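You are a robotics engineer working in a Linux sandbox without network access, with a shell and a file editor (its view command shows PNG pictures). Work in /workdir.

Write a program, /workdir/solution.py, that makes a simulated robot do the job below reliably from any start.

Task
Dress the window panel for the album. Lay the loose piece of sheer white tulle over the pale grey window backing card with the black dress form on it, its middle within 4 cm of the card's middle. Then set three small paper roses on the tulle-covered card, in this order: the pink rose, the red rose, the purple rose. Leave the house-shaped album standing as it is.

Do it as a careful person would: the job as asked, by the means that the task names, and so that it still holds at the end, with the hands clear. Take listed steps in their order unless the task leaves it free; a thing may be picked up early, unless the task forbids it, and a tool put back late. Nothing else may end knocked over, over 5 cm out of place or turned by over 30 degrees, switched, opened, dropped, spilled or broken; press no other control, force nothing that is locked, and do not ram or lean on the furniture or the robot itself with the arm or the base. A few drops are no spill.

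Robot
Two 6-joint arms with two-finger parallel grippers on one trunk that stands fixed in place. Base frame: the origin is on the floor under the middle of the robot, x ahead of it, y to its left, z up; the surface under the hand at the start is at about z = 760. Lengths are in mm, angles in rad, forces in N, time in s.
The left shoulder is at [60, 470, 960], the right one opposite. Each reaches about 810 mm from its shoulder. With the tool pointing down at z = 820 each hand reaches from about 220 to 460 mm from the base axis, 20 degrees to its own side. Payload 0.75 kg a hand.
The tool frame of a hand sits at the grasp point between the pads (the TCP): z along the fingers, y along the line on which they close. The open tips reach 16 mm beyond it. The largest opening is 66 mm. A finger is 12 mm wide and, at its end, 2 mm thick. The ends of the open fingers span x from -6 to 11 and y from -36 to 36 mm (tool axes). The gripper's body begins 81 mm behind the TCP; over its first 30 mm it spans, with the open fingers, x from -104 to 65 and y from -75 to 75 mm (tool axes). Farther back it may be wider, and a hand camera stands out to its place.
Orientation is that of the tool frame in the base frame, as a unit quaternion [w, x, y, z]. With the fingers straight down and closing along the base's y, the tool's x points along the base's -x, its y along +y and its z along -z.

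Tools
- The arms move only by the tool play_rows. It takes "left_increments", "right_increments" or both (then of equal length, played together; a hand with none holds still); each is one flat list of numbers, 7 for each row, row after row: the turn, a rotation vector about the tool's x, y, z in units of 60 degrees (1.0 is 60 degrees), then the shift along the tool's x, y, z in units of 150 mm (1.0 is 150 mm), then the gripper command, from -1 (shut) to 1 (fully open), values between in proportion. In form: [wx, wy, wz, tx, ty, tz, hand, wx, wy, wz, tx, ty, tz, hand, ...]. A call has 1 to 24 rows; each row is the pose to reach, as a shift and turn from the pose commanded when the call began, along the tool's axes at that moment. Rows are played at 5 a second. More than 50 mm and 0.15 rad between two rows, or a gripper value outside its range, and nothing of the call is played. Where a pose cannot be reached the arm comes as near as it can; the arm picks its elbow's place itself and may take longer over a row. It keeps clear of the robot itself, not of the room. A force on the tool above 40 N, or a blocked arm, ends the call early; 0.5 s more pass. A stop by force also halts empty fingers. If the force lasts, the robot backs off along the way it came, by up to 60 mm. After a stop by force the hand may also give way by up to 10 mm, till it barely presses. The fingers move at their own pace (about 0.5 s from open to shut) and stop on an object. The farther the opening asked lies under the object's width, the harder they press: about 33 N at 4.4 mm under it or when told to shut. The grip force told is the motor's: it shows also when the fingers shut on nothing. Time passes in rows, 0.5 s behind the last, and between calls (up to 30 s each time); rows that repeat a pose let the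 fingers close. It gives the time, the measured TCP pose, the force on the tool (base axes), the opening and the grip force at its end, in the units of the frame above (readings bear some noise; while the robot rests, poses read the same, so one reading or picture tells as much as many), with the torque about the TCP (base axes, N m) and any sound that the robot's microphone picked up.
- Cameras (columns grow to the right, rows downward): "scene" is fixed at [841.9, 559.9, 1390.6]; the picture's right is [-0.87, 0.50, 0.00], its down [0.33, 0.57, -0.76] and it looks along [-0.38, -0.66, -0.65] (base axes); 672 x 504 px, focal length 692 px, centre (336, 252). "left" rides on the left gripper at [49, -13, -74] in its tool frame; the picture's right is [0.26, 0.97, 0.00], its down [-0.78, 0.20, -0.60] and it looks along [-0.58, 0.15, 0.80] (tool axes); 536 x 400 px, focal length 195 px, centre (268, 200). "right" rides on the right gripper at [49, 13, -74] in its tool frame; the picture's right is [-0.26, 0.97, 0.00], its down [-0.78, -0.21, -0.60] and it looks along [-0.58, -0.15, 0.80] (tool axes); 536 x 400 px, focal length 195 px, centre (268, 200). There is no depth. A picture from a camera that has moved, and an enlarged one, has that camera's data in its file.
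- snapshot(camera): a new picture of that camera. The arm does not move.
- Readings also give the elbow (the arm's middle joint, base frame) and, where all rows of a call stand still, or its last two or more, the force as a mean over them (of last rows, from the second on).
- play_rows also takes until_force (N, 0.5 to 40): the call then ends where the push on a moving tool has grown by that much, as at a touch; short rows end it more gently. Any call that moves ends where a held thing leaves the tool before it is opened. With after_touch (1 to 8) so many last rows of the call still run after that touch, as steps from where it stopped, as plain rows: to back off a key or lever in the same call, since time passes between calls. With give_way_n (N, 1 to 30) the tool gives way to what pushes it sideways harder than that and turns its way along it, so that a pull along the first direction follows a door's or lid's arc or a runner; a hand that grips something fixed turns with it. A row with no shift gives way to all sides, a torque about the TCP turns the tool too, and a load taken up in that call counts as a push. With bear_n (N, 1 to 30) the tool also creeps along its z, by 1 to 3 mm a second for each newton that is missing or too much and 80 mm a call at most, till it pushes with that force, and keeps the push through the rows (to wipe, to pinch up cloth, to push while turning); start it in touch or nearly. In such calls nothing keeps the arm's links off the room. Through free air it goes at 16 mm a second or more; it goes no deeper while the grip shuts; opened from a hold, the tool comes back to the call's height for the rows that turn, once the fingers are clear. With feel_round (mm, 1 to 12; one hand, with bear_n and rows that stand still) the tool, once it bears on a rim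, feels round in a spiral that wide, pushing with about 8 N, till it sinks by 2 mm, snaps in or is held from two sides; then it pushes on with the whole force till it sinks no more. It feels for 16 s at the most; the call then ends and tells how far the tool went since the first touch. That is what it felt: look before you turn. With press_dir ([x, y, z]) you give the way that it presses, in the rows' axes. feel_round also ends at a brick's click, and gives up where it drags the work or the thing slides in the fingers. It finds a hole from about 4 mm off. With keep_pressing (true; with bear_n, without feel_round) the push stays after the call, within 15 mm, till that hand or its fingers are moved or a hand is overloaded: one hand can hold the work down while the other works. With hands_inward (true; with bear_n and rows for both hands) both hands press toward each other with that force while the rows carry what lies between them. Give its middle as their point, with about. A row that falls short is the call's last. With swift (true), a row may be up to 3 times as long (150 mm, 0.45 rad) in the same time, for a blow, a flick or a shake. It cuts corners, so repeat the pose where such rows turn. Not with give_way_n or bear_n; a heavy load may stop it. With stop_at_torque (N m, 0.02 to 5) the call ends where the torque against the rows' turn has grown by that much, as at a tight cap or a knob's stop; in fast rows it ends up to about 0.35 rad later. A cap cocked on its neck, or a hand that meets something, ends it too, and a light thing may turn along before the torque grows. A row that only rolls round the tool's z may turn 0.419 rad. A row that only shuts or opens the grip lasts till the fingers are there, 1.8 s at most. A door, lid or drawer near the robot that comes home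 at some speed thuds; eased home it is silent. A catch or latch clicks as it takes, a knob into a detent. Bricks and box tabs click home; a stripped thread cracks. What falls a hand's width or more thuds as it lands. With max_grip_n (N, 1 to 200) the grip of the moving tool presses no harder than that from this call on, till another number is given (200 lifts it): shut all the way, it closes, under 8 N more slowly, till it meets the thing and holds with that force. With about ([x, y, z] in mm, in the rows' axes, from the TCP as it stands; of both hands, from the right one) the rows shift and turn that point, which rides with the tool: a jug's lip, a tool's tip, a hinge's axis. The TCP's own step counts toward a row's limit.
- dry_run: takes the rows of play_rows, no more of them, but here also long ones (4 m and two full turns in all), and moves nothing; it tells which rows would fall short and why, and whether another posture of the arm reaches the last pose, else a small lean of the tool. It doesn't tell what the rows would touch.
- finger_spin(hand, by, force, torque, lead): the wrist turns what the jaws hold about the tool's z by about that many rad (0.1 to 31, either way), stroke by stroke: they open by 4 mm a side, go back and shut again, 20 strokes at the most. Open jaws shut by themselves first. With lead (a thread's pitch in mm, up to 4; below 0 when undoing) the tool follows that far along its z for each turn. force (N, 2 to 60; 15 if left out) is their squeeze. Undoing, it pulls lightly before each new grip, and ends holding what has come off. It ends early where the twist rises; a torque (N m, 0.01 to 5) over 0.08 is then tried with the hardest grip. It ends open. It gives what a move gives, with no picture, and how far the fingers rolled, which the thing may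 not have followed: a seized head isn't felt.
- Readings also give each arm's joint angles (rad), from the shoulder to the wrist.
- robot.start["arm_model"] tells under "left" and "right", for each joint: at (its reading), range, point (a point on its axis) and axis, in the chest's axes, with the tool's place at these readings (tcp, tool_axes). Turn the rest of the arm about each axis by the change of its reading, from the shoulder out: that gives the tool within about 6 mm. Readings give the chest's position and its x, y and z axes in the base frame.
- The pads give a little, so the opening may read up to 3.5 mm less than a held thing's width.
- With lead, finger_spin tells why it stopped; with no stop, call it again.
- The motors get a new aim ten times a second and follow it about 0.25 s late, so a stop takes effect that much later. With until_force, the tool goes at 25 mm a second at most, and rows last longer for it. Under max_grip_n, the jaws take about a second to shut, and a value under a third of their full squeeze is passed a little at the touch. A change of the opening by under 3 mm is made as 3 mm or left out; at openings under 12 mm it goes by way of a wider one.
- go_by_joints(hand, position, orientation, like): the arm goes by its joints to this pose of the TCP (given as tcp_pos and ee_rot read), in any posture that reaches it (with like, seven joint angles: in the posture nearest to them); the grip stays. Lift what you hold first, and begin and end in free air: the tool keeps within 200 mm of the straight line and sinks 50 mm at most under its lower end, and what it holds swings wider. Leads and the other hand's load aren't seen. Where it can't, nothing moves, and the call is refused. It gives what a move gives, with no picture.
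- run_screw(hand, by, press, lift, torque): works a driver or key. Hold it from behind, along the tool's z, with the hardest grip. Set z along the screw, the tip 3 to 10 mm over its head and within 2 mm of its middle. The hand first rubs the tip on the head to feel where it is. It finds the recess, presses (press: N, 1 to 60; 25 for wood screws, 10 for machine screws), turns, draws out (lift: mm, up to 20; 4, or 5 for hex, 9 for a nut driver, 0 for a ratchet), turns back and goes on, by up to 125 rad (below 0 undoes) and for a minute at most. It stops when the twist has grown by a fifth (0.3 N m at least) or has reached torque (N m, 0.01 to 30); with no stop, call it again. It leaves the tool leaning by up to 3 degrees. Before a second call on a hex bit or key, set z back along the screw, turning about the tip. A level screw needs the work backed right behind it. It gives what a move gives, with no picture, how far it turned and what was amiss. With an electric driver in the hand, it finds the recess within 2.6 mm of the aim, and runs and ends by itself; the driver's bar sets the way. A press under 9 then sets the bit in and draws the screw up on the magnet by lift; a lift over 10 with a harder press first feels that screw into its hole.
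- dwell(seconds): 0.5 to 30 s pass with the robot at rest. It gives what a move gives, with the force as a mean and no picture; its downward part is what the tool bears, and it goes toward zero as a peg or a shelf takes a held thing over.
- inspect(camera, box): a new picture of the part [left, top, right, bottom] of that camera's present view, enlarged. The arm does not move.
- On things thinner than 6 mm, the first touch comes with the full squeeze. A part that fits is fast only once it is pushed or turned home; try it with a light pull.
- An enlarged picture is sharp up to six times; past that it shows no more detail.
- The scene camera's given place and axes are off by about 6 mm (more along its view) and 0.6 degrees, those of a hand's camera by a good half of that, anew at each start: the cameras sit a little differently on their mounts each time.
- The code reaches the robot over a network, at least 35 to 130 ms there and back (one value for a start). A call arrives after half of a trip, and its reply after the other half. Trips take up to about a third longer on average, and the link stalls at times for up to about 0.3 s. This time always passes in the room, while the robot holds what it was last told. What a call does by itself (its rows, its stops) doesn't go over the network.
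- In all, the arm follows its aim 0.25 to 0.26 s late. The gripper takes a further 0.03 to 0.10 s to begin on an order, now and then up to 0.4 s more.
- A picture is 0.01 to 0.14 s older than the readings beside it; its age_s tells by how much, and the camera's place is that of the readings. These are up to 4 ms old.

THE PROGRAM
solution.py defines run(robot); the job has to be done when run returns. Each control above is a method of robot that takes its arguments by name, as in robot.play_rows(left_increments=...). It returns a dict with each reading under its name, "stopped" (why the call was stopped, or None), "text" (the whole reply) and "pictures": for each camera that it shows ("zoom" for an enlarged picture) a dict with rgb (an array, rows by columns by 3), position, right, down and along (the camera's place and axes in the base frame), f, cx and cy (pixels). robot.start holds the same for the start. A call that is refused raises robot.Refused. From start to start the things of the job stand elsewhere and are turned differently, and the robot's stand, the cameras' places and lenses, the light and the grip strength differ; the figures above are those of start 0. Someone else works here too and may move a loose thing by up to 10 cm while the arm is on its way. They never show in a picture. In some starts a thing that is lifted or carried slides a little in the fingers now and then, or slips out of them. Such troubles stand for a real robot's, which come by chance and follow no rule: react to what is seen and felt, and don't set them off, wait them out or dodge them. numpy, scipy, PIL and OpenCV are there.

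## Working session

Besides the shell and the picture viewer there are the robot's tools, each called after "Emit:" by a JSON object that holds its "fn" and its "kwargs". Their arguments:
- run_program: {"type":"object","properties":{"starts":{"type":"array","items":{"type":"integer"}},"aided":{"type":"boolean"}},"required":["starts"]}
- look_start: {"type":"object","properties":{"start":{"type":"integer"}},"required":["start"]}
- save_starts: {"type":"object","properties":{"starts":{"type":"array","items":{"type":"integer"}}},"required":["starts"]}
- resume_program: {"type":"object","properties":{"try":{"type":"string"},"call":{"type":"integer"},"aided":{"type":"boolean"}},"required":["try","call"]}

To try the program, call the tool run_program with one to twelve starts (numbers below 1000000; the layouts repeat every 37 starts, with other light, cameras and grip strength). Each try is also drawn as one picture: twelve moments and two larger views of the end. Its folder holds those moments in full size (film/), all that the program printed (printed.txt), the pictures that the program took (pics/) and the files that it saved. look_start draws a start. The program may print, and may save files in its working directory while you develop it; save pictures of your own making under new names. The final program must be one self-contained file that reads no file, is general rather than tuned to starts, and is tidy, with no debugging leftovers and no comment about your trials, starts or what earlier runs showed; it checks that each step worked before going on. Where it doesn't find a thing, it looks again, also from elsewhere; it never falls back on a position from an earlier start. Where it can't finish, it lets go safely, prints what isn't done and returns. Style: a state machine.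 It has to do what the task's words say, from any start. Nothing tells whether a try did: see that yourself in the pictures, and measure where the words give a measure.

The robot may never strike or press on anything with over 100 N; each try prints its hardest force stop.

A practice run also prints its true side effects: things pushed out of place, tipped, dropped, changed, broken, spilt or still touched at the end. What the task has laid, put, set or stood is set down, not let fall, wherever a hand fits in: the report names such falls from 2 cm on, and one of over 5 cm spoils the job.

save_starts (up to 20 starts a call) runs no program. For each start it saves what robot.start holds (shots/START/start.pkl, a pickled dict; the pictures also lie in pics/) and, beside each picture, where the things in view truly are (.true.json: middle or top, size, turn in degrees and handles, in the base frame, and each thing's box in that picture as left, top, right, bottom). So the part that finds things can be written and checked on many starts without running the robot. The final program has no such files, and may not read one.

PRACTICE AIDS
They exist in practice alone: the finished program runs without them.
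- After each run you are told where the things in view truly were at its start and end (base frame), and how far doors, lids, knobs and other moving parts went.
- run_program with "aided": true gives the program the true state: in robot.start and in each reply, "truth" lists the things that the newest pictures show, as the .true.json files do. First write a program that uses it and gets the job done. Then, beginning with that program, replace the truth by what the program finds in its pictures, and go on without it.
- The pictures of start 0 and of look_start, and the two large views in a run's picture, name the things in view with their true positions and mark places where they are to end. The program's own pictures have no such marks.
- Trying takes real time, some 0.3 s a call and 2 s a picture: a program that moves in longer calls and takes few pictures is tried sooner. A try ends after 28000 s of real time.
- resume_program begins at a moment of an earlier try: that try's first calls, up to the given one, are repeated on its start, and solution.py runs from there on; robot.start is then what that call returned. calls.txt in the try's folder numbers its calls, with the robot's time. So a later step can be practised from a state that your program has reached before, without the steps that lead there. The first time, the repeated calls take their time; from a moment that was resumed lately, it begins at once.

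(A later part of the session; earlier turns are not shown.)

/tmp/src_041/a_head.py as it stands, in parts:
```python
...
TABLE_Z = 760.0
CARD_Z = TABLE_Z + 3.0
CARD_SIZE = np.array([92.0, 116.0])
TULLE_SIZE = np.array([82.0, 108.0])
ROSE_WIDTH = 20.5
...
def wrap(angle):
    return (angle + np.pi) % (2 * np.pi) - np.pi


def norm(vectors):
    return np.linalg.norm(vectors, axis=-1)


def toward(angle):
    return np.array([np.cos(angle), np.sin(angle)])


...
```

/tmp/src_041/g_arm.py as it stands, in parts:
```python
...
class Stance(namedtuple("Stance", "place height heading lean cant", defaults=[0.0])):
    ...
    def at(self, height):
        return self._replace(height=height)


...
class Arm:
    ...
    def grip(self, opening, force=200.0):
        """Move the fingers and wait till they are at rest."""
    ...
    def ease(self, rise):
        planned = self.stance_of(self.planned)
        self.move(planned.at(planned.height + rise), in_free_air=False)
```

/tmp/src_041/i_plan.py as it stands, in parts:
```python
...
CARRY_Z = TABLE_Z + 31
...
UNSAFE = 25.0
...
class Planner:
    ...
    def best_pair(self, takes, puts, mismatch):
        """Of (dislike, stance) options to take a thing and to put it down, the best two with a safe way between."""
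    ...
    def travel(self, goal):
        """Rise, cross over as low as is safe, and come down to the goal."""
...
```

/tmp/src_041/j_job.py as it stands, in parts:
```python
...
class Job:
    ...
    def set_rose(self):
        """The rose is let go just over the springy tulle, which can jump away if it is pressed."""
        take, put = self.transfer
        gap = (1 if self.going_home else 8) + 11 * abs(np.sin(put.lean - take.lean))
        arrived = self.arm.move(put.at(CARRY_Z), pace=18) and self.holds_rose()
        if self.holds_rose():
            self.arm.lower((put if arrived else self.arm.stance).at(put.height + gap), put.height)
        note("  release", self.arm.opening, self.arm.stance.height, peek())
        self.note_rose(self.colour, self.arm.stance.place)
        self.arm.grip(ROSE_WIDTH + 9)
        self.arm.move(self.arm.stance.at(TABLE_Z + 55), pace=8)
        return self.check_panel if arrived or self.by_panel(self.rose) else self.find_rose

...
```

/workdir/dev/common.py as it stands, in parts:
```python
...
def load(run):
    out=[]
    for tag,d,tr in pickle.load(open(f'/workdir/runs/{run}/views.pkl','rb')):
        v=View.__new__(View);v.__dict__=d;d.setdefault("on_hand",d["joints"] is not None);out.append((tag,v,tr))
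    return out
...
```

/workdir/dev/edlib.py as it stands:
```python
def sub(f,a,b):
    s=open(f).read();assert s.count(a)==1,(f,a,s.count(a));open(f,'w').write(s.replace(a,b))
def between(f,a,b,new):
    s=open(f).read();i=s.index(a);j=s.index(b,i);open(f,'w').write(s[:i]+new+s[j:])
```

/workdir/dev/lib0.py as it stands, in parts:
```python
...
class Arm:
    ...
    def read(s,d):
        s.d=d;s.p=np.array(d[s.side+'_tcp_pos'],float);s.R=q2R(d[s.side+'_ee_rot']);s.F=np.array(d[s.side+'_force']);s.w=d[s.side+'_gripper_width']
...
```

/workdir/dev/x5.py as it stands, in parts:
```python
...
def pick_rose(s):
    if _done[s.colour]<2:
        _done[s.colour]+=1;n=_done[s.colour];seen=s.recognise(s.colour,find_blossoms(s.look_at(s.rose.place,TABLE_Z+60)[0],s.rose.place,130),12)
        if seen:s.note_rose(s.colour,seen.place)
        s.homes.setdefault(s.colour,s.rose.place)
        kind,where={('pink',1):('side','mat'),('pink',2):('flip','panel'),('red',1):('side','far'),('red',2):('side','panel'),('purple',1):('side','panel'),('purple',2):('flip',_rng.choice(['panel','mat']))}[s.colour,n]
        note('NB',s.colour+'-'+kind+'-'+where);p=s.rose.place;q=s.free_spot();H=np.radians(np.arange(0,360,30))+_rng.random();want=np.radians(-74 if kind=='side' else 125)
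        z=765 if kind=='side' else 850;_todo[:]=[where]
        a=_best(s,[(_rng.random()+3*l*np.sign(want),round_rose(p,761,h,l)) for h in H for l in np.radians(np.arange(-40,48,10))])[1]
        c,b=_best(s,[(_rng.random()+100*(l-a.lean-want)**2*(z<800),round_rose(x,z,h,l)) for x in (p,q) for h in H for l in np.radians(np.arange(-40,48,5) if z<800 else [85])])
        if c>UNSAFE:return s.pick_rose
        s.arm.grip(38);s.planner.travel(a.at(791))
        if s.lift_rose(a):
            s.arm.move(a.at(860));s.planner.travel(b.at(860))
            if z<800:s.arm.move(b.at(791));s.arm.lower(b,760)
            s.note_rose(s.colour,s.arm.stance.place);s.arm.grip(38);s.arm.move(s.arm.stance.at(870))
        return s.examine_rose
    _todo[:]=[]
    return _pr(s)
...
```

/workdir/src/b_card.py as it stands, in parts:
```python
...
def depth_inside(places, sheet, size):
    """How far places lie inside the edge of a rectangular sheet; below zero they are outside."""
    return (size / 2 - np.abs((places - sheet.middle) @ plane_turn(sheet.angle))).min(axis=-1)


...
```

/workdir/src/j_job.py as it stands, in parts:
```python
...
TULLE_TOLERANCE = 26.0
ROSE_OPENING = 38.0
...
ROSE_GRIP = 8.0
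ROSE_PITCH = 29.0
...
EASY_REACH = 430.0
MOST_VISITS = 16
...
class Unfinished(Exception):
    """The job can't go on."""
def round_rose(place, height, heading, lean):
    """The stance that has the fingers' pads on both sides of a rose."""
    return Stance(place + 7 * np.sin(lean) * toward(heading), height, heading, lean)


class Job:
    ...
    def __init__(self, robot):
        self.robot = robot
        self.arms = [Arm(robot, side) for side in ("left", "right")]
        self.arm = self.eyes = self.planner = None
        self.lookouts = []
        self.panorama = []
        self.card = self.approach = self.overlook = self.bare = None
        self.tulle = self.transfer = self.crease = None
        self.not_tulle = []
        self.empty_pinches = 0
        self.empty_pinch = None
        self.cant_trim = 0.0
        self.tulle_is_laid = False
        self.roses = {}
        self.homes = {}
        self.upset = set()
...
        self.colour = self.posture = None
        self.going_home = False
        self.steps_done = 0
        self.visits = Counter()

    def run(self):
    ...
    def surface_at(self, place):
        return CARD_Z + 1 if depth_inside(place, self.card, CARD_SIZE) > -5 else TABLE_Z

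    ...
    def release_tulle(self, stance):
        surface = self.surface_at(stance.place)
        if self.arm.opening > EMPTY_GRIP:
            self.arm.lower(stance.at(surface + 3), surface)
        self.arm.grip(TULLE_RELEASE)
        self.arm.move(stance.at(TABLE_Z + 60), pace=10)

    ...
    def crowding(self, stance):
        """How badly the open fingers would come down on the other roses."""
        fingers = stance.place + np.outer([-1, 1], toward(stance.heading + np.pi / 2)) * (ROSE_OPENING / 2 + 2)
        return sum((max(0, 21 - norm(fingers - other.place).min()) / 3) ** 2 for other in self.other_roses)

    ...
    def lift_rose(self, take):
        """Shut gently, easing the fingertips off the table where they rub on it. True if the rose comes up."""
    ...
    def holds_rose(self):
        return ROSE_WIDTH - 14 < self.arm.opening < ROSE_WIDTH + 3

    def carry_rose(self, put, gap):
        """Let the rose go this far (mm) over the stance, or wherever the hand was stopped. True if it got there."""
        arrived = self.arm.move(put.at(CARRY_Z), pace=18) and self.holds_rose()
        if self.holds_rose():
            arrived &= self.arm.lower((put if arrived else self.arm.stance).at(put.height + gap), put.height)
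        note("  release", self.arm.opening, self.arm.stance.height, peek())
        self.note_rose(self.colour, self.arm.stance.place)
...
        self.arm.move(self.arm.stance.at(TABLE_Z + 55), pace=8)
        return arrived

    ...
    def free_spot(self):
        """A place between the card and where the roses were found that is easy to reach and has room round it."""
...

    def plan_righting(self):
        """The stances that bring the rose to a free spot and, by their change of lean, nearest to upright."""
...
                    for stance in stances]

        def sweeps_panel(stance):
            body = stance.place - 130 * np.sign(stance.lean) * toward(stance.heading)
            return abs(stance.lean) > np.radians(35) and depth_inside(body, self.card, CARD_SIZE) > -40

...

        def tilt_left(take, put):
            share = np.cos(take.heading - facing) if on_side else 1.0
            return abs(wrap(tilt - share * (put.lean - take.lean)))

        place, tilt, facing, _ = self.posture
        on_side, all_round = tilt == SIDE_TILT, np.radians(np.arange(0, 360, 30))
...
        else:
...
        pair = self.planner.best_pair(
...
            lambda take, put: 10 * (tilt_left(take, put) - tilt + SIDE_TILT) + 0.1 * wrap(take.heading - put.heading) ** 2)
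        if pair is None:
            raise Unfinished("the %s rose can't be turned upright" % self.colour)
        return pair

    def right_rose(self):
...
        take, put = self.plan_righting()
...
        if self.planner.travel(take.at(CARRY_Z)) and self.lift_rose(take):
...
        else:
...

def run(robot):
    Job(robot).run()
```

```bash
cd /workdir && cat > /tmp/ed1.py <<'E'
exec(open('/workdir/dev/edlib.py').read())
J='src/j_job.py'
sub(J,'ROSE_MATCH = 0.6\n','ROSE_MATCH = 0.54\n')
sub(J,'ROSE_OPENING = 38.0\n','ROSE_OPENING = 38.0\nSNUG_OPENING = ROSE_WIDTH + 9\n')
sub(J,'self.arm.grip(ROSE_WIDTH + 9)','self.arm.grip(SNUG_OPENING)')
sub(J,'        self.upset = set()\n','        self.upset = set()\n        self.failed_takes = []\n')
between(J,'    def plan_righting(self):','\n\ndef run(robot)','''    def plan_righting(self):
        """The stances that bring the rose to a free spot and, by their change of lean, nearest to upright."""
        def options(place, height, headings, leans):
            stances = [round_rose(place, height, heading, lean) for heading in headings for lean in leans]
            return [(self.crowding(stance) + stance.lean ** 2 + UNSAFE * sweeps_panel(stance) + 6 * failures(stance), stance)
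                    for stance in stances]

        def sweeps_panel(stance):
            body = stance.place - 130 * np.sign(stance.lean) * toward(stance.heading)
            return abs(stance.lean) > np.radians(35) and depth_inside(body, self.card, CARD_SIZE) > -40

        def failures(stance):
            return sum(norm(stance.place - take.place) < 10 and abs(wrap(stance.heading - take.heading)) < 0.6
                       and abs(stance.lean - take.lean) < 0.4 for take in self.failed_takes)

        def tilt_left(take, put):
            share = np.cos(take.heading - facing) if on_side else 1.0
            return abs(wrap(tilt - share * (put.lean - take.lean)))

        place, tilt, facing, _ = self.posture
        on_side, all_round = tilt == SIDE_TILT, np.radians(np.arange(0, 360, 30))
        headings, leans = facing + all_round[::3] if on_side else all_round, np.radians(np.arange(-42, 49, 10))
        if depth_inside(place, self.tulle, TULLE_SIZE) > 0:
            takes = options(place, CARD_Z + (7 if on_side else 5), headings, leans[abs(leans) < 0.5])
        else:
            takes = options(place, self.surface_at(place) + 1, headings, leans)
        pair = self.planner.best_pair(
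            takes, options(self.free_spot(), TABLE_Z + 1, all_round, leans),
            lambda take, put: 10 * (tilt_left(take, put) - tilt + SIDE_TILT) + 0.1 * wrap(take.heading - put.heading) ** 2)
        if pair is None:
            raise Unfinished("the %s rose can't be turned upright" % self.colour)
        return pair

    def right_rose(self):
        """By the panel the fingers open no wider than they must, so as not to gather the tulle."""
        take, put = self.plan_righting()
        by_panel = self.by_panel(self.rose)
        self.arm.grip(SNUG_OPENING if by_panel else ROSE_OPENING)
        if self.planner.travel(take.at(CARRY_Z)) and self.lift_rose(take):
            self.carry_rose(put, take.height - self.surface_at(take.place) + (1 if self.posture.tilt == SIDE_TILT else 8))
        else:
            self.failed_takes.append(take)
            self.release_tulle(self.arm.stance) if False else None
        return self.check_panel if by_panel else self.examine_rose
''')
sub(J,"            self.release_tulle(self.arm.stance) if False else None\n","")
E
python /tmp/ed1.py && grep -n 'def lift_rose' -A14 src/j_job.py
```

```text
450:    def lift_rose(self, take):
451-        """Shut gently, easing the fingertips off the table where they rub on it. True if the rose comes up."""
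452-        for _ in range(5 if self.arm.lower(take, take.height - 1) else 0):
453-            self.arm.grip(0, ROSE_GRIP)
454-            note("  grip", self.arm.opening, self.arm.stance.height)
455-            if self.arm.opening < ROSE_WIDTH + 1.5:
456-                break
457-            self.arm.ease(2.0)
458-        return self.arm.move(take.at(CARRY_Z), pace=8) and self.holds_rose()
459-
460-    def holds_rose(self):
461-        return ROSE_WIDTH - 14 < self.arm.opening < ROSE_WIDTH + 3
462-
463-    def carry_rose(self, put, gap):
464-        """Let the rose go this far (mm) over the stance, or wherever the hand was stopped. True if it got there."""
```

```bash
cd /workdir && python - <<'E'
import glob,numpy as np
R=[]
for f in sorted(glob.glob('runs/0[234]*/log.txt')):
    st='';g=None
    for l in open(f):
        w=l.split()
        if w[0]=='STATE':st=w[1]
        if w[0]=='grip' and st=='pick_rose':g=float(w[1])
        if w[0]=='release' and st=='set_rose':R.append((g,float(w[1]),f.split('/')[1]))
print(len(R));print(np.percentile([r[0] for r in R if r[0]],[0,1,5,50,95,100]));print([r for r in R if not 16.5<r[1]<22])
E
```

```text
160
[16.4   18.218 18.7   19.1   19.505 19.6  ]
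[(19.2, 0.0, '030_start0'), (19.1, 0.4, '030_start0'), (18.9, 0.0, '030_start0'), (19.5, 0.0, '030_start1'), (19.2, 0.6, '030_start1'), (18.9, 0.0, '030_start1'), (19.5, 0.0, '030_start102'), (18.7, 0.8, '030_start102'), (18.7, 0.0, '030_start102'), (19.6, 0.0, '030_start103'), (19.3, 0.0, '030_start103'), (19.6, 0.0, '030_start103'), (19.1, 0.0, '030_start3'), (19.1, 0.0, '030_start3'), (18.7, 0.0, '030_start3'), (19.4, 0.4, '030_start4'), (19.0, 0.0, '030_start4'), (19.4, 0.0, '030_start4'), (16.4, 16.4, '031_start102'), (18.6, 0.0, '043_start158'), (18.9, 0.0, '043_start158')]
```

```bash
cd /workdir && cat > /tmp/ed2.py <<'E'
exec(open('/workdir/dev/edlib.py').read())
J='src/j_job.py'
sub(J,'''True if the rose comes up."""
''','''True if the rose comes up."""
        opening = self.arm.asked_opening
''')
sub(J,'''            self.arm.ease(2.0)
        return self.arm.move''','''            self.arm.ease(2.0)
        if not self.holds_rose():
            self.arm.grip(opening)
        return self.arm.move''')
sub(J,'ROSE_WIDTH - 14 < self.arm.opening','ROSE_HEIGHT - 3.5 < self.arm.opening')
E
python /tmp/ed2.py && sed -i "s/('pink',1):('side','mat'),('pink',2):('flip','panel'),('red',1):('side','far'),('red',2):('side','panel')/('pink',1):('side','panel'),('pink',2):('flip','panel'),('red',1):('side','mat'),('red',2):('side','panel')/" dev/x5.py && sh dev/build.sh dev/x5.py && echo built
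```

```text
built
```

Emit:
{"fn": "run_program", "kwargs": {"starts": [155,161,164,146], "aided": true}}

```text
start 155: the program ran to its end; ended at 1466 s after 895 calls; force stops 0; side effects: rose was dropped, not set down; picture: runs/046_start155/film.png
truly, at the start (base frame, mm): tulle piece middle [298.0, -203.0, 763.0], its own corners [[303.0, -132.0, 760.0], [234.0, -214.0, 760.0], [291.0, -272.0, 760.0], [361.0, -190.0, 760.0]], 100% lying open; window backing top [416.0, -315.0, 763.0], turned -137.0 degrees; paper rose middle [404.0, -127.0, 764.0], turned -78.0 degrees; paper rose middle [736.0, -213.0, 764.0], turned 136.0 degrees; paper rose middle [580.0, -75.0, 764.0], turned 139.0 degrees; mini album middle [378.0, -567.0, 866.0], turned -8.0 degrees; window backing middle [416.0, -315.0, 762.0], turned -135.0 degrees; craft mat top [395.0, -421.0, 761.0], turned -135.0 degrees; large tulle bow middle [320.0, -597.0, 956.0], its own corners [[376.0, -613.0, 946.0], [307.0, -597.0, 978.0], [291.0, -596.0, 923.0], [268.0, -583.0, 932.0]], 33% lying open; dotted album page middle [377.0, -566.0, 850.0], turned to 2.8 degrees (shut 0.0, open 255.0); flowered album page middle [372.0, -582.0, 850.0], turned to 9.6 degrees (shut 0.0, open 255.0); striped album page middle [367.0, -587.0, 847.0], turned to 8.4 degrees (shut 0.0, open 255.0); small tulle bow middle [408.0, -620.0, 969.0], its own corners [[383.0, -623.0, 995.0], [403.0, -625.0, 999.0], [427.0, -632.0, 994.0], [373.0, -620.0, 987.0]], 23% lying open; album cover middle [362.0, -618.0, 860.0], turned to 24.8 degrees (shut 0.0, open 255.0)
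truly, at the end (base frame, mm): tulle piece middle [428.0, -317.0, 769.0], its own corners [[463.0, -258.0, 763.0], [368.0, -309.0, 763.0], [381.0, -355.0, 763.0], [486.0, -336.0, 762.0]], 90% lying open; window backing top [424.0, -314.0, 763.0], turned -141.0 degrees; paper rose middle [430.0, -281.0, 769.0], turned 119.0 degrees; paper rose middle [414.0, -301.0, 770.0], turned -57.0 degrees; paper rose middle [388.0, -309.0, 768.0], turned -39.0 degrees; mini album middle [379.0, -567.0, 866.0], turned -8.0 degrees; large tulle bow knot middle [326.0, -589.0, 953.0], turned to -0.3 degrees (shut 0.0, open 188.0); large tulle bow middle [321.0, -597.0, 955.0], its own corners [[376.0, -614.0, 946.0], [308.0, -597.0, 977.0], [292.0, -596.0, 923.0], [269.0, -583.0, 931.0]], 34% lying open; small tulle bow middle [408.0, -620.0, 969.0], its own corners [[383.0, -623.0, 995.0], [404.0, -626.0, 998.0], [427.0, -633.0, 994.0], [373.0, -620.0, 986.0]], 23% lying open; dotted album page middle [378.0, -565.0, 850.0], turned to 1.7 degrees (shut 0.0, open 255.0); flowered album page middle [373.0, -582.0, 850.0], turned to 9.5 degrees (shut 0.0, open 255.0); striped album page middle [368.0, -586.0, 847.0], turned to 7.3 degrees (shut 0.0, open 255.0); album cover middle [363.0, -618.0, 860.0], turned to 25.5 degrees (shut 0.0, open 255.0); craft mat top [396.0, -421.0, 761.0], turned -135.0 degrees; window backing middle [424.0, -314.0, 762.0], turned -139.0 degrees
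truly, parts that move: dotted album page turns from 0 (shut) to 255 (open) degrees: 2.8 at the start, 1.7 to 2.8 on the way, 1.7 at the end; flowered album page turns from 0 (shut) to 255 (open) degrees: 9.6 at the start, 9.5 to 9.6 on the way, 9.5 at the end; striped album page turns from 0 (shut) to 255 (open) degrees: 8.4 at the start, 7.3 to 8.4 on the way, 7.3 at the end; album cover turns from 0 (shut) to 255 (open) degrees: 24.8 at the start, 24.8 to 25.5 on the way, 25.5 at the end; large tulle bow knot turns from 0 (shut) to 188 (open) degrees: -0.3 at the start, -0.3 to -0.3 on the way, -0.3 at the end; desk lamp head turns from 0 (shut) to 50 (open) degrees: 0 at the start, 0 to 0 on the way, 0 at the end; tool case lid turns from 0 (shut) to 108 (open) degrees: -0 at the start, -0 to -0 on the way, -0 at the end

start 161: the program ran to its end; ended at 1068 s after 644 calls; force stops 0; side effects: none; picture: runs/046_start161/film.png
truly, at the start (base frame, mm): tulle piece middle [304.0, 17.0, 763.0], its own corners [[258.0, 71.0, 760.0], [266.0, -36.0, 760.0], [348.0, -36.0, 760.0], [340.0, 71.0, 760.0]], 100% lying open; window backing top [467.0, 22.0, 763.0], turned -92.0 degrees; paper rose middle [326.0, 228.0, 764.0], turned 15.0 degrees; paper rose middle [633.0, 219.0, 764.0], turned 162.0 degrees; paper rose middle [339.0, 111.0, 764.0], turned -2.0 degrees; mini album middle [626.0, -208.0, 866.0], turned 49.0 degrees; craft mat top [527.0, -68.0, 761.0], turned -90.0 degrees; window backing middle [467.0, 22.0, 762.0], turned -90.0 degrees; large tulle bow knot middle [615.0, -263.0, 954.0], turned to -0.2 degrees (shut 0.0, open 188.0); dotted album page middle [624.0, -208.0, 850.0], turned to 2.7 degrees (shut 0.0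, open 255.0); large tulle bow middle [618.0, -272.0, 956.0], its own corners [[663.0, -235.0, 946.0], [611.0, -283.0, 978.0], [602.0, -297.0, 923.0], [579.0, -308.0, 932.0]], 37% lying open; flowered album page middle [635.0, -221.0, 850.0], turned to 9.6 degrees (shut 0.0, open 255.0); striped album page middle [636.0, -227.0, 847.0], turned to 8.5 degrees (shut 0.0, open 255.0); small tulle bow knot middle [683.0, -209.0, 954.0], turned to -0.1 degrees (shut 0.0, open 188.0); small tulle bow middle [686.0, -212.0, 969.0], its own corners [[674.0, -235.0, 995.0], [688.0, -219.0, 999.0], [706.0, -203.0, 994.0], [666.0, -241.0, 987.0]], 23% lying open; album cover middle [659.0, -249.0, 860.0], turned to 24.8 degrees (shut 0.0, open 255.0)
truly, at the end (base frame, mm): tulle piece middle [492.0, 15.0, 766.0], its own corners [[445.0, 68.0, 764.0], [460.0, -39.0, 763.0], [529.0, -39.0, 766.0], [528.0, 66.0, 762.0]], 100% lying open; window backing top [477.0, 13.0, 763.0], turned -91.0 degrees; paper rose middle [462.0, 47.0, 768.0], turned -60.0 degrees; paper rose middle [454.0, 9.0, 767.0], turned 157.0 degrees; paper rose middle [464.0, -14.0, 768.0], turned -89.0 degrees; mini album middle [628.0, -214.0, 866.0], turned 48.0 degrees; large tulle bow middle [620.0, -279.0, 956.0], its own corners [[665.0, -242.0, 946.0], [612.0, -289.0, 978.0], [603.0, -302.0, 923.0], [579.0, -314.0, 932.0]], 32% lying open; large tulle bow knot middle [616.0, -269.0, 954.0], turned to -0.2 degrees (shut 0.0, open 188.0); album cover middle [661.0, -256.0, 860.0], turned to 24.8 degrees (shut 0.0, open 255.0); striped album page middle [637.0, -232.0, 847.0], turned to 6.2 degrees (shut 0.0, open 255.0); flowered album page middle [636.0, -226.0, 850.0], turned to 8.4 degrees (shut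 0.0, open 255.0); dotted album page middle [626.0, -214.0, 850.0], turned to 2.5 degrees (shut 0.0, open 255.0); small tulle bow middle [688.0, -220.0, 969.0], its own corners [[676.0, -242.0, 995.0], [690.0, -226.0, 999.0], [709.0, -211.0, 994.0], [668.0, -248.0, 987.0]], 23% lying open
truly, parts that move: large tulle bow knot turns from 0 (shut) to 188 (open) degrees: -0.2 at the start, -0.2 to -0.2 on the way, -0.2 at the end; dotted album page turns from 0 (shut) to 255 (open) degrees: 2.7 at the start, 2.5 to 2.7 on the way, 2.5 at the end; flowered album page turns from 0 (shut) to 255 (open) degrees: 9.6 at the start, 8.3 to 9.6 on the way, 8.4 at the end; striped album page turns from 0 (shut) to 255 (open) degrees: 8.5 at the start, 6.2 to 8.5 on the way, 6.2 at the end; small tulle bow knot turns from 0 (shut) to 188 (open) degrees: -0.1 at the start, -0.1 to -0.1 on the way, -0.1 at the end; album cover turns from 0 (shut) to 255 (open) degrees: 24.8 at the start, 24.8 to 24.8 on the way, 24.8 at the end; desk lamp head turns from 0 (shut) to 50 (open) degrees: 0 at the start, 0 to 0 on the way, 0 at the end

start 164: the program ran to its end; ended at 1143 s after 733 calls; force stops 0; side effects: none; picture: runs/046_start164/film.png
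truly, at the start (base frame, mm): tulle piece middle [304.0, -33.0, 763.0], its own corners [[258.0, 21.0, 760.0], [266.0, -86.0, 760.0], [348.0, -86.0, 760.0], [340.0, 21.0, 760.0]], 100% lying open; window backing top [467.0, -28.0, 763.0], turned -92.0 degrees; paper rose middle [363.0, 275.0, 764.0], turned -63.0 degrees; paper rose middle [589.0, 214.0, 764.0], turned -121.0 degrees; paper rose middle [478.0, 306.0, 764.0], turned 61.0 degrees; mini album middle [607.0, -309.0, 866.0], turned 161.0 degrees; small tulle bow middle [588.0, -252.0, 969.0], its own corners [[613.0, -254.0, 995.0], [593.0, -248.0, 999.0], [571.0, -236.0, 994.0], [622.0, -259.0, 987.0]], 23% lying open; small tulle bow knot middle [586.0, -256.0, 954.0], turned to -0.0 degrees (shut 0.0, open 188.0); large tulle bow knot middle [662.0, -298.0, 954.0], turned to -0.1 degrees (shut 0.0, open 188.0); dotted album page middle [607.0, -311.0, 850.0], turned to 2.8 degrees (shut 0.0, open 255.0); window backing middle [467.0, -28.0, 762.0], turned -90.0 degrees; flowered album page middle [615.0, -295.0, 850.0], turned to 9.6 degrees (shut 0.0, open 255.0); album cover middle [632.0, -263.0, 860.0], turned to 24.8 degrees (shut 0.0, open 255.0); striped album page middle [621.0, -292.0, 847.0], turned to 8.4 degrees (shut 0.0, open 255.0); large tulle bow middle [669.0, -291.0, 956.0], its own corners [[618.0, -265.0, 946.0], [682.0, -294.0, 978.0], [698.0, -297.0, 924.0], [718.0, -314.0, 932.0]], 32% lying open; card tag middle [758.0, 180.0, 761.0], turned -92.0 degrees
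truly, at the end (base frame, mm): tulle piece middle [485.0, -5.0, 767.0], its own corners [[415.0, 8.0, 764.0], [493.0, -67.0, 763.0], [547.0, -24.0, 765.0], [481.0, 58.0, 763.0]], 98% lying open; window backing top [462.0, -29.0, 763.0], turned -89.0 degrees; paper rose middle [438.0, -7.0, 768.0], turned 12.0 degrees; paper rose middle [463.0, -29.0, 768.0], turned 60.0 degrees; paper rose middle [481.0, -52.0, 767.0], turned 140.0 degrees; mini album middle [607.0, -309.0, 866.0], turned 161.0 degrees; album twine middle [513.0, -262.0, 861.0]; small tulle bow middle [588.0, -252.0, 969.0], its own corners [[613.0, -254.0, 995.0], [593.0, -247.0, 999.0], [572.0, -236.0, 994.0], [622.0, -259.0, 987.0]], 23% lying open; small tulle bow knot middle [586.0, -255.0, 954.0], turned to -0.0 degrees (shut 0.0, open 188.0); window frame middle [554.0, 555.0, 761.0], turned -93.0 degrees; striped photo flap middle [570.0, -291.0, 826.0], turned to 0.0 degrees (shut 0.0, open 165.0); dotted album page middle [607.0, -311.0, 850.0], turned to 2.7 degrees (shut 0.0, open 255.0); large tulle bow knot middle [662.0, -298.0, 954.0], turned to -0.1 degrees (shut 0.0, open 188.0); flowered album page middle [616.0, -296.0, 850.0], turned to 9.5 degrees (shut 0.0, open 255.0); striped album page middle [621.0, -292.0, 847.0], turned to 8.0 degrees (shut 0.0, open 255.0); large tulle bow middle [669.0, -291.0, 956.0], its own corners [[618.0, -264.0, 946.0], [682.0, -294.0, 978.0], [698.0, -297.0, 923.0], [718.0, -314.0, 932.0]], 31% lying open
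truly, parts that move: small tulle bow knot turns from 0 (shut) to 188 (open) degrees: -0 at the start, -0 to -0 on the way, -0 at the end; large tulle bow knot turns from 0 (shut) to 188 (open) degrees: -0.1 at the start, -0.1 to -0.1 on the way, -0.1 at the end; dotted album page turns from 0 (shut) to 255 (open) degrees: 2.8 at the start, 2.7 to 2.8 on the way, 2.7 at the end; flowered album page turns from 0 (shut) to 255 (open) degrees: 9.6 at the start, 9.5 to 9.6 on the way, 9.5 at the end; album cover turns from 0 (shut) to 255 (open) degrees: 24.8 at the start, 24.8 to 25 on the way, 25 at the end; striped album page turns from 0 (shut) to 255 (open) degrees: 8.4 at the start, 8 to 8.4 on the way, 8 at the end; striped photo flap turns from 0 (shut) to 165 (open) degrees: 0 at the start, 0 to 0 on the way, 0 at the end; desk lamp head turns from 0 (shut) to 50 (open) degrees: 0 at the start, 0 to 0 on the way, 0 at the end

start 146: the program ran to its end; ended at 924 s after 594 calls; force stops 0; side effects: none; picture: runs/046_start146/film.png
truly, at the start (base frame, mm): tulle piece middle [304.0, -33.0, 763.0], its own corners [[258.0, 21.0, 760.0], [266.0, -86.0, 760.0], [348.0, -86.0, 760.0], [340.0, 21.0, 760.0]], 100% lying open; window backing top [467.0, -28.0, 763.0], turned -92.0 degrees; paper rose middle [339.0, 159.0, 764.0], turned -84.0 degrees; paper rose middle [550.0, 343.0, 764.0], turned -85.0 degrees; paper rose middle [279.0, 270.0, 764.0], turned 163.0 degrees; mini album middle [616.0, -231.0, 866.0], turned -66.0 degrees; large tulle bow middle [561.0, -198.0, 956.0], its own corners [[576.0, -254.0, 946.0], [554.0, -187.0, 978.0], [545.0, -173.0, 924.0], [544.0, -147.0, 932.0]], 34% lying open; large tulle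 bow knot middle [570.0, -198.0, 954.0], turned to -0.1 degrees (shut 0.0, open 188.0); window backing middle [467.0, -28.0, 762.0], turned -90.0 degrees; small tulle bow middle [587.0, -284.0, 969.0], its own corners [[572.0, -265.0, 995.0], [581.0, -283.0, 999.0], [587.0, -307.0, 994.0], [569.0, -254.0, 987.0]], 23% lying open; small tulle bow knot middle [592.0, -283.0, 954.0], turned to -0.0 degrees (shut 0.0, open 188.0); album cover middle [565.0, -245.0, 860.0], turned to 24.8 degrees (shut 0.0, open 255.0); striped album page middle [594.0, -233.0, 847.0], turned to 8.5 degrees (shut 0.0, open 255.0); flowered album page middle [600.0, -234.0, 850.0], turned to 9.6 degrees (shut 0.0, open 255.0); craft mat top [527.0, -118.0, 761.0], turned -90.0 degrees; dotted album page middle [617.0, -230.0, 850.0], turned to 2.8 degrees (shut 0.0, open 255.0)
truly, at the end (base frame, mm): tulle piece middle [477.0, -19.0, 766.0], its own corners [[418.0, 22.0, 764.0], [457.0, -79.0, 763.0], [527.0, -62.0, 767.0], [499.0, 40.0, 762.0]], 100% lying open; window backing top [466.0, -28.0, 763.0], turned -92.0 degrees; paper rose middle [450.0, 0.0, 768.0], turned 133.0 degrees; paper rose middle [457.0, -28.0, 768.0], turned 143.0 degrees; paper rose middle [465.0, -58.0, 768.0], turned -4.0 degrees; mini album middle [616.0, -232.0, 866.0], turned -66.0 degrees; small tulle bow middle [588.0, -285.0, 969.0], its own corners [[572.0, -265.0, 995.0], [581.0, -284.0, 999.0], [587.0, -307.0, 994.0], [569.0, -255.0, 987.0]], 23% lying open; small tulle bow knot middle [592.0, -284.0, 954.0], turned to -0.0 degrees (shut 0.0, open 188.0); large tulle bow middle [561.0, -198.0, 956.0], its own corners [[576.0, -254.0, 946.0], [554.0, -188.0, 978.0], [546.0, -174.0, 923.0], [544.0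, -147.0, 932.0]], 33% lying open; large tulle bow knot middle [571.0, -199.0, 954.0], turned to -0.1 degrees (shut 0.0, open 188.0); album cover middle [565.0, -245.0, 860.0], turned to 24.9 degrees (shut 0.0, open 255.0); striped album page middle [595.0, -233.0, 847.0], turned to 8.2 degrees (shut 0.0, open 255.0); flowered album page middle [601.0, -235.0, 850.0], turned to 9.6 degrees (shut 0.0, open 255.0); dotted album page middle [618.0, -230.0, 850.0], turned to 2.6 degrees (shut 0.0, open 255.0); card tag middle [581.0, -191.0, 825.0], turned -76.0 degrees
truly, parts that move: large tulle bow knot turns from 0 (shut) to 188 (open) degrees: -0.1 at the start, -0.1 to -0.1 on the way, -0.1 at the end; small tulle bow knot turns from 0 (shut) to 188 (open) degrees: -0 at the start, -0 to -0 on the way, -0 at the end; album cover turns from 0 (shut) to 255 (open) degrees: 24.8 at the start, 24.8 to 24.9 on the way, 24.9 at the end; striped album page turns from 0 (shut) to 255 (open) degrees: 8.5 at the start, 8.2 to 8.5 on the way, 8.2 at the end; flowered album page turns from 0 (shut) to 255 (open) degrees: 9.6 at the start, 9.6 to 9.6 on the way, 9.6 at the end; dotted album page turns from 0 (shut) to 255 (open) degrees: 2.8 at the start, 2.6 to 2.8 on the way, 2.6 at the end; desk lamp head turns from 0 (shut) to 50 (open) degrees: 0 at the start, 0 to 0 on the way, 0 at the end
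```

```bash
cd /workdir && cp /tmp/solution_041.py solution.py && python dev/rlog.py '046*' | cut -c1-1100
```

```text
046_start146 PT P 
  pink-side-panel [85,35,77]0/0 [85,6,66]0/0 P 
  pink-flip-panel [25,90,29]180/180 [5,90,26]180/180 RIGHT (19>23) g18.7 [4,87,29] [37,89,46]180/174 [11,90,28]180/174 RIGHT (28>-42) g18.0 [26,90,29]180/180 [7,90,26]180/180 RIGHT (-42>48) g18.5 [85,35,78]0/0 [85,7,66]0/0 P SET [81,0,67] P 
  red-side-mat [94,36,75]0/0 [95,2,65]0/0 P 
  red-side-panel [58,35,89]74/74 [55,13,85]74/74 RIGHT (19>23) g6.6 [80,3,67] [78,0,90] [69,27,92]74/65 [62,14,84]74/65 RIGHT (28>-2) g6.6 [80,3,68] [94,35,75]0/0 [95,5,64]0/0 P SET [80,7,67] [92,0,74] P 
  purple-side-panel [90,35,76]0/0 [89,3,64]0/0 P 
  purple-flip-mat [24,90,30]180/180 [5,89,25]180/180 RIGHT (27>27) g19.1 [42,81,56]180/180 [7,82,26]180/180 RIGHT (-42>48) [39,81,49]180/180 [8,82,26]180/180 RIGHT (-42>48) g18.7 [88,35,78]0/0 [89,7,65]0/0 P SET [79,7,66] [81,6,67] [91,0,74]  

046_start155 PT P 
  pink-side-panel [88,23,76]0/0 [44,1,34]0/0 WRONG(104) FIND [90,27,78]0/0 [90,7,64]0/0 P 
  pink-flip-panel [26,86,30]180/180 [11,81,26]180/180 RIGHT (23>23) g19.2 [12,88,32] [36,88,34]180/164 [7,88,28]180/164 RIGHT (28>-42) g0.2 [18,49,32] [39,87,37]180/164 [18,87,29]180/164 RIGHT (28>-42) g16.3 [28,85,41]180/180 [7,80,27]180/180 RIGHT (48>-42) SLIP g0.0 [47,86,44]180/180 [5,82,27]180/180 RIGHT (48>-42) SLIP g0.2 [42,86,46]180/180 [13,81,27]180/180 RIGHT (48>-42) g32.5 g19.4 [90,27,78]0/0 [88,5,69]0/0 P SET [79,0,69] P 
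  red-side-mat P 
  red-side-panel P SET SLIP [79,0,67] [87,2,75] [89,28,81]0/12 [91,3,67]0/12 P SET [79,0,67] [90,0,79] P 
  purple-side-panel [60,27,90]74/74 [59,12,82]74/74 RIGHT (19>19) g33.6 g19.4 [82,0,68] [80,0,65] [91,0,79] P 
  purple-flip-panel [36,71,36]180/171 [8,76,27]180/171 RIGHT (19>19) g18.4 [0,87,36] [81,0,66] [92,0,75] [36,88,33]180/177 [12,86,27]180/177 RIGHT (28>-42) SLIP g0.0 [26,62,25] [80,3,66] [92,0,75] [36,84,33]180/178 [12,85,29]180/178 RIGHT (-22>48) g16.5 [79,4,67] [92,0,77] [33,81,43]180/180 [6,77,25]180/180 RIGHT (-42>48) g18.4 [91,27,78]0/0 [91,6,66]0/0 P SET [81,0,68] P SET [67,50,75]74/0 WRONG(8) [62,10,75]74/0 WRONG(8) RIGHT (-42>28) g18.4 [55,26,83]74/74 [56,19,85]74/74 RIGHT (28>-42) g19.4 [88,26,80]0/0 [86,7,67]0/0 PT P SET [77,0,69] P SET [79,0,67] [90,0,74] P SET [81,5,68] [79,0,68] [90,0,73]  

046_start161 PT P 
  pink-side-panel [84,34,77]0/0 [82,6,67]0/0 P 
  pink-flip-panel [25,88,32]180/180 [2,87,26]180/180 RIGHT (19>23) g30.4 g18.5 [0,88,31] [36,89,35]180/174 [6,88,26]180/174 RIGHT (28>-42) g17.6 [24,86,29]180/180 [5,88,26]180/180 RIGHT (48>-42) g19.8 SLIP [22,88,29]180/180 [6,87,26]180/180 RIGHT (-42>48) g19.4 [83,36,77]0/0 [83,8,68]0/0 P SET [82,0,68] P 
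  red-side-mat [58,37,83]74/74 [58,12,81]74/74 RIGHT (19>23) g35.3 g6.5 [89,23,82]0/0 [93,3,68]0/0 P 
  red-side-panel [55,37,86]74/74 [58,15,82]74/74 RIGHT (19>23) g28.6 g6.5 [81,3,67] [90,0,79] P 
  purple-side-panel [88,37,79]0/0 [88,6,70]0/0 P 
  purple-flip-panel [23,85,34]180/180 [9,86,26]180/180 RIGHT (19>23) g18.4 [0,85,34] [80,4,67] [89,0,78] [36,89,46]180/178 [18,88,34]180/178 RIGHT (28>-42) g0.0 [33,71,38] [82,4,68] [92,6,84] [37,88,45]180/180 [19,88,33]180/180 RIGHT (28>-42) g18.2 [82,3,68] [89,0,80] [23,85,29]180/180 [11,87,27]180/180 RIGHT (-42>48) g18.9 [87,37,78]0/0 [88,9,69]0/0 P SET [80,10,70] [81,4,67] [89,2,80]  

046_start164 PT P 
  pink-side-panel [60,18,83]74/74 [55,13,78]74/74 RIGHT (23>23) g6.9 [47,18,61] [52,26,73]74/78 WRONG(12) [49,16,75]74/78 RIGHT (-22>48) [51,0,70] [54,25,74]74/78 WRONG(12) [49,17,76]74/78 RIGHT (18>-42) [51,0,71] [53,26,74]74/78 WRONG(12) [49,17,77]74/78 RIGHT (8>48) [51,0,72] [54,26,74]74/78 WRONG(12) [49,16,75]74/78 RIGHT (18>-2) g6.7 [86,34,75]0/0 [86,6,65]0/0 P 
  pink-flip-panel [24,86,33]180/180 [5,88,27]180/180 RIGHT (19>23) g17.5 [0,85,31] [36,86,37]180/174 WRONG(13) [12,87,27]180/174 RIGHT (28>-42) g0.0 [22,76,34] [45,87,48]180/179 [6,87,29]180/179 RIGHT (28>-42) g0.0 [25,57,36] [47,87,48]180/179 WRONG(12) [10,87,30]180/179 RIGHT (28>-42) g15.2 [23,87,29]180/180 WRONG(12) [8,87,26]180/180 RIGHT (48>-42) g17.5 [89,34,74]0/0 [85,4,65]0/0 P SET [83,6,79] P 
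  red-side-mat [54,34,84]74/74 WRONG(12) [53,12,82]74/74 WRONG(12) RIGHT (19>23) g6.7 [85,25,86]0/0 WRONG(12) [91,3,70]0/0 WRONG(12) P 
  red-side-panel [52,34,84]74/74 [53,12,82]74/74 RIGHT (19>23) g19.3 [81,5,77] [92,10,91] P SET [84,2,79] P SET P SET [82,3,78] P SET [85,0,78] [87,8,87] P 
  purple-side-panel [87,18,76]0/0 [87,2,67]0/0 P 
  purple-flip-panel [87,18,78]0/0 [85,10,67]0/0 P SET [76,4,78] [83,2,76] [87,7,87]  
```

```bash
cd /workdir && n=$(grep -n 'posture \[67, 50, 75\]' runs/046_start155/log.txt | cut -d: -f1); sed -n "$((n-75)),$((n+25))p" runs/046_start155/log.txt | grep -v '   mv' | cut -c1-200; grep -i -n 'drop\|fell\|fall' runs/046_start155/printed.txt | head
```

```text
    TRUE tulle [382, -328, 767] top 779 open 10 rot -83; rose [434, -304, 767]/1; rose [407, -311, 769]/8; rose [400, -122, 764]/0; card [418, -311]
  posture [91, 27, 78]
  lies [403.5, -122.3] [0.0, 0.0] 0.95 2
  posture [91, 6, 66]
  lies [402.9, -122.3] [0.0, 0.0] 0.95 3
STATE choose_step
STATE pick_rose
  pair 3.1 [240.0, 43.0, 0.0, 20.7, 43.0, 0.0]
  rose 70 [409.4, -311.2] [[409.4, -309.9], 0.78, 1.07, -0.03]
  rose 22 [409.4, -309.9] [[409.8, -310.4], 0.63, 1.05, -0.05]
  grip 18.8 764.85
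STATE set_rose
    TRUE tulle [392, -332, 769] top 781 open 0.96 rot -83; rose [444, -308, 768]/10; rose [734, -213, 765]/2; rose [400, -122, 764]/0; card [418, -311]
  release 18.8 761.47 
STATE check_panel
    TRUE tulle [392, -332, 769] top 781 open 0.96 rot -83; rose [444, -308, 768]/10; rose [734, -213, 764]/0; rose [400, -122, 764]/0; card [418, -311]
  card [[[422.0, -312.0], -0.87, 0.89], [[422.0, -311.0], -0.87, 0.89]] [[422.0, -313.0], -0.78, 0.91]
  check [435.8, -303.4] [[446.6, -307.3], 0.21, 0.21, -0.04]
  posture [81, 0, 68]
  tulle [[386.0, -330.0], -1.48, 2.18] off card 40.25
STATE choose_step
STATE pick_rose
  pair 4.17 [345.0, 19.0, 0.0, 14.6, 23.0, 0.0]
  rose 70 [446.6, -307.3] [[446.4, -307.2], 0.24, 0.23, -0.05]
  rose 22 [446.4, -307.2] [[446.4, -307.2], 0.29, 0.26, -0.05]
  grip 19.4 764.31
STATE set_rose
    TRUE tulle [391, -330, 770] top 782 open 0.95 rot -82; rose [407, -124, 771]/2; rose [734, -213, 764]/0; rose [401, -118, 764]/1; card [418, -311]
  release 19.4 768.54 
STATE check_panel
    TRUE tulle [391, -330, 770] top 782 open 0.95 rot -82; rose [406, -125, 771]/0; rose [734, -213, 764]/0; rose [400, -118, 764]/0; card [418, -311]
  card [[[422.0, -312.0], -0.87, 0.91], [[422.0, -311.0], -0.87, 0.91]] [[422.0, -312.0], -0.87, 0.89]
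  tulle [[389.0, -328.5], -1.4, 2.26] off card 36.9
STATE choose_step
STATE examine_rose
  posture [67, 50, 75]
  lies [414.4, -124.4] [74.0, 345.0] 0.75 2
  posture [62, 10, 75]
  lies [413.7, -127.7] [74.0, 330.0] 0.75 3
STATE right_rose
  pair 2.07 [330.0, -42.0, 0.0, 300.0, 28.0, 0.0]
  grip 18.4 760.71
```

```bash
cd /workdir && cat runs/046_start155/printed.txt | tail -5; grep -n -B1 'release\|^NB\|halted' runs/046_start155/log.txt | grep -v '^--\|   mv\|STATE' | sed 's/tulle.*rot [-0-9]*;//; s/; card.*//' | cut -c1-230; grep -c . runs/046_start155/calls.txt; grep -i 'thud' runs/046_start*/calls.txt | head -5
```

```text
73:NB pink-side-panel
129:NB pink-flip-panel
170-    TRUE  rose [430, -284, 772]/179; rose [736, -213, 764]/0; rose [580, -75, 764]/0
171:  release 19.2 768.27 
236-    TRUE  rose [409, -135, 775]/110; rose [736, -213, 764]/0; rose [580, -75, 764]/0
237:  release 16.3 771.18 
264:halted ['chest axes: [[1.0, 0.0, 0.0], [0.0, 1.0, 0.0], [0.0, 0.0, 1.0]]', 'stopped in row 1 (right hand): the held thing left the tool; the commanded pose is now the measured one']
289:halted ['chest axes: [[1.0, 0.0, 0.0], [0.0, 1.0, 0.0], [0.0, 0.0, 1.0]]', 'stopped in row 3 (right hand): the held thing left the tool; the commanded pose is now the measured one']
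326-    TRUE  rose [401, -124, 777]/89; rose [736, -213, 764]/0; rose [580, -75, 764]/0
327:  release 19.2 769.6 
362-    TRUE  rose [434, -288, 775]/1; rose [736, -213, 764]/0; rose [580, -75, 764]/0
363:  release 18.8 772.03 
375:NB red-side-mat
378:NB red-side-panel
394:halted ['chest axes: [[1.0, 0.0, 0.0], [0.0, 1.0, 0.0], [0.0, 0.0, 1.0]]', 'stopped in row 21 (right hand): the held thing left the tool; the commanded pose is now the measured one']
396-    TRUE  rose [435, -286, 769]/15; rose [455, -343, 767]/12; rose [580, -75, 764]/0
397:  release 0.0 789.37 
439-    TRUE  rose [434, -289, 768]/7; rose [408, -305, 776]/11; rose [580, -75, 764]/0
440:  release 18.8 772.84 
454:NB purple-side-panel
506-    TRUE  rose [434, -289, 768]/5; rose [409, -302, 773]/15; rose [379, -313, 775]/74
507:  release 19.6 767.53 
523:NB purple-flip-panel
569-    TRUE  rose [442, -296, 767]/1; rose [416, -304, 769]/11; rose [382, -315, 772]/172
570:  release 18.2 768.14 
603:halted ['chest axes: [[1.0, 0.0, 0.0], [0.0, 1.0, 0.0], [0.0, 0.0, 1.0]]', 'stopped in row 1 (right hand): the held thing left the tool; the commanded pose is now the measured one']
644-    TRUE  rose [434, -304, 767]/1; rose [407, -311, 769]/8; rose [408, -135, 778]/110
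645:  release 16.5 773.69 
683-    TRUE  rose [434, -304, 767]/1; rose [407, -311, 769]/8; rose [407, -132, 778]/89
684:  release 18.4 770.6 
718-    TRUE  rose [444, -308, 768]/10; rose [734, -213, 765]/2; rose [400, -122, 764]/0
719:  release 18.8 761.47 
751-    TRUE  rose [407, -124, 771]/2; rose [734, -213, 764]/0; rose [401, -118, 764]/1
752:  release 19.4 768.54 
790-    TRUE  rose [521, -158, 769]/73; rose [734, -213, 764]/0; rose [400, -118, 764]/0
791:  release 18.4 763.59 
820-    TRUE  rose [515, -163, 772]/8; rose [734, -213, 764]/0; rose [400, -118, 764]/0
821:  release 19.4 762.86 
890-    TRUE  rose [433, -285, 775]/0; rose [734, -213, 764]/0; rose [400, -118, 764]/0
891:  release 18.8 771.82 
923-    TRUE  rose [430, -281, 770]/24; rose [415, -302, 775]/8; rose [400, -118, 764]/0
924:  release 19.0 773.93 
956-    TRUE  rose [430, -281, 770]/18; rose [414, -301, 770]/10; rose [389, -309, 776]/0
957:  release 18.6 772.55 
895
```

```bash
cd /workdir && head -3 runs/046_start155/calls.txt | cut -c1-200; python - <<'E'
import pickle
V=pickle.load(open('/workdir/runs/046_start155/views.pkl','rb'))
L=[l for l in open('/workdir/runs/046_start155/calls.txt') if 'snapshot' in l or 'inspect' in l]
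print(len(V),len(L))
last=None
for (tag,_,_),l in zip(V,L[len(L)-len(V):]):
    t=tag.replace('_z','')
    if t!=last:print(t,l.split()[0],end='; ')
    last=t
E
printf 'def run(robot):\n    robot.dwell(seconds=1)\n' > solution.py
```

```text
1 5.5 s play_rows
2 8.2 s play_rows
3 8.3 s snapshot
203 203
look_around 3; calibrate 19; search_tulle 32; locate_tulle 34; pinch_tulle 38; lay_tulle 51; locate_tulle 62; sort_roses 64; pick_rose 74; examine_rose 105; find_rose 114; examine_rose 120; pick_rose 130; examine_rose 149; right_rose 175; check_panel 180; examine_rose 183; check_panel 206; examine_rose 209; right_rose 236; check_panel 242; examine_rose 245; right_rose 328; examine_rose 333; pick_rose 344; set_rose 362; check_panel 367; pick_rose 370; set_rose 388; check_panel 393; examine_rose 396; pick_rose 407; set_rose 424; check_panel 429; pick_rose 432; examine_rose 457; right_rose 488; check_panel 493; pick_rose 496; examine_rose 518; right_rose 549; check_panel 554; examine_rose 557; check_panel 581; examine_rose 584; right_rose 609; check_panel 614; examine_rose 617; right_rose 642; examine_rose 647; pick_rose 658; set_rose 675; check_panel 680; pick_rose 684; set_rose 703; check_panel 708; examine_rose 711; right_rose 740; examine_rose 745; right_rose 770; examine_rose 775; locate_tulle 785; lay_tulle 802; locate_tulle 813; pick_rose 817; set_rose 834; check_panel 839; pick_rose 843; set_rose 862; check_panel 867; pick_rose 871; set_rose 888; check_panel 893; 
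```

Emit:
{"fn": "resume_program", "kwargs": {"try": "046_start155", "call": 150, "aided": true}}

```text
start 155: the program ran to its end; ended at 273 s after 1 calls; force stops 0; side effects: rose tipped; rose was dropped, not set down; picture: runs/047_start155/film.png
truly, at the start (base frame, mm): tulle piece middle [298.0, -203.0, 763.0], its own corners [[303.0, -132.0, 760.0], [234.0, -214.0, 760.0], [291.0, -272.0, 760.0], [361.0, -190.0, 760.0]], 100% lying open; window backing top [416.0, -315.0, 763.0], turned -137.0 degrees; paper rose middle [404.0, -127.0, 764.0], turned -78.0 degrees; paper rose middle [736.0, -213.0, 764.0], turned 136.0 degrees; paper rose middle [580.0, -75.0, 764.0], turned 139.0 degrees; mini album middle [378.0, -567.0, 866.0], turned -8.0 degrees; window backing middle [416.0, -315.0, 762.0], turned -135.0 degrees; craft mat top [395.0, -421.0, 761.0], turned -135.0 degrees; large tulle bow middle [320.0, -597.0, 956.0], its own corners [[376.0, -613.0, 946.0], [307.0, -597.0, 978.0], [291.0, -596.0, 923.0], [268.0, -583.0, 932.0]], 33% lying open; dotted album page middle [377.0, -566.0, 850.0], turned to 2.8 degrees (shut 0.0, open 255.0); flowered album page middle [372.0, -582.0, 850.0], turned to 9.6 degrees (shut 0.0, open 255.0); striped album page middle [367.0, -587.0, 847.0], turned to 8.4 degrees (shut 0.0, open 255.0); small tulle bow middle [408.0, -620.0, 969.0], its own corners [[383.0, -623.0, 995.0], [403.0, -625.0, 999.0], [427.0, -632.0, 994.0], [373.0, -620.0, 987.0]], 23% lying open; album cover middle [362.0, -618.0, 860.0], turned to 24.8 degrees (shut 0.0, open 255.0)
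truly, at the end (base frame, mm): tulle piece middle [411.0, -315.0, 771.0], its own corners [[436.0, -250.0, 763.0], [350.0, -314.0, 763.0], [375.0, -364.0, 762.0], [473.0, -323.0, 763.0]], 96% lying open; window backing top [416.0, -315.0, 763.0], turned -137.0 degrees; paper rose middle [398.0, -120.0, 764.0], turned 68.0 degrees; paper rose middle [736.0, -213.0, 764.0], turned 136.0 degrees; paper rose middle [580.0, -75.0, 764.0], turned 139.0 degrees; mini album middle [378.0, -567.0, 866.0], turned -8.0 degrees; window backing middle [416.0, -315.0, 762.0], turned -135.0 degrees; craft mat top [395.0, -421.0, 761.0], turned -135.0 degrees
truly, parts that move: dotted album page turns from 0 (shut) to 255 (open) degrees: 2.8 at the start, 2.7 to 2.8 on the way, 2.7 at the end; flowered album page turns from 0 (shut) to 255 (open) degrees: 9.6 at the start, 9.6 to 9.6 on the way, 9.6 at the end; striped album page turns from 0 (shut) to 255 (open) degrees: 8.4 at the start, 8.4 to 8.4 on the way, 8.4 at the end; album cover turns from 0 (shut) to 255 (open) degrees: 24.8 at the start, 24.8 to 24.8 on the way, 24.8 at the end; tool case lid turns from 0 (shut) to 108 (open) degrees: -0 at the start, -0 to -0 on the way, -0 at the end
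```

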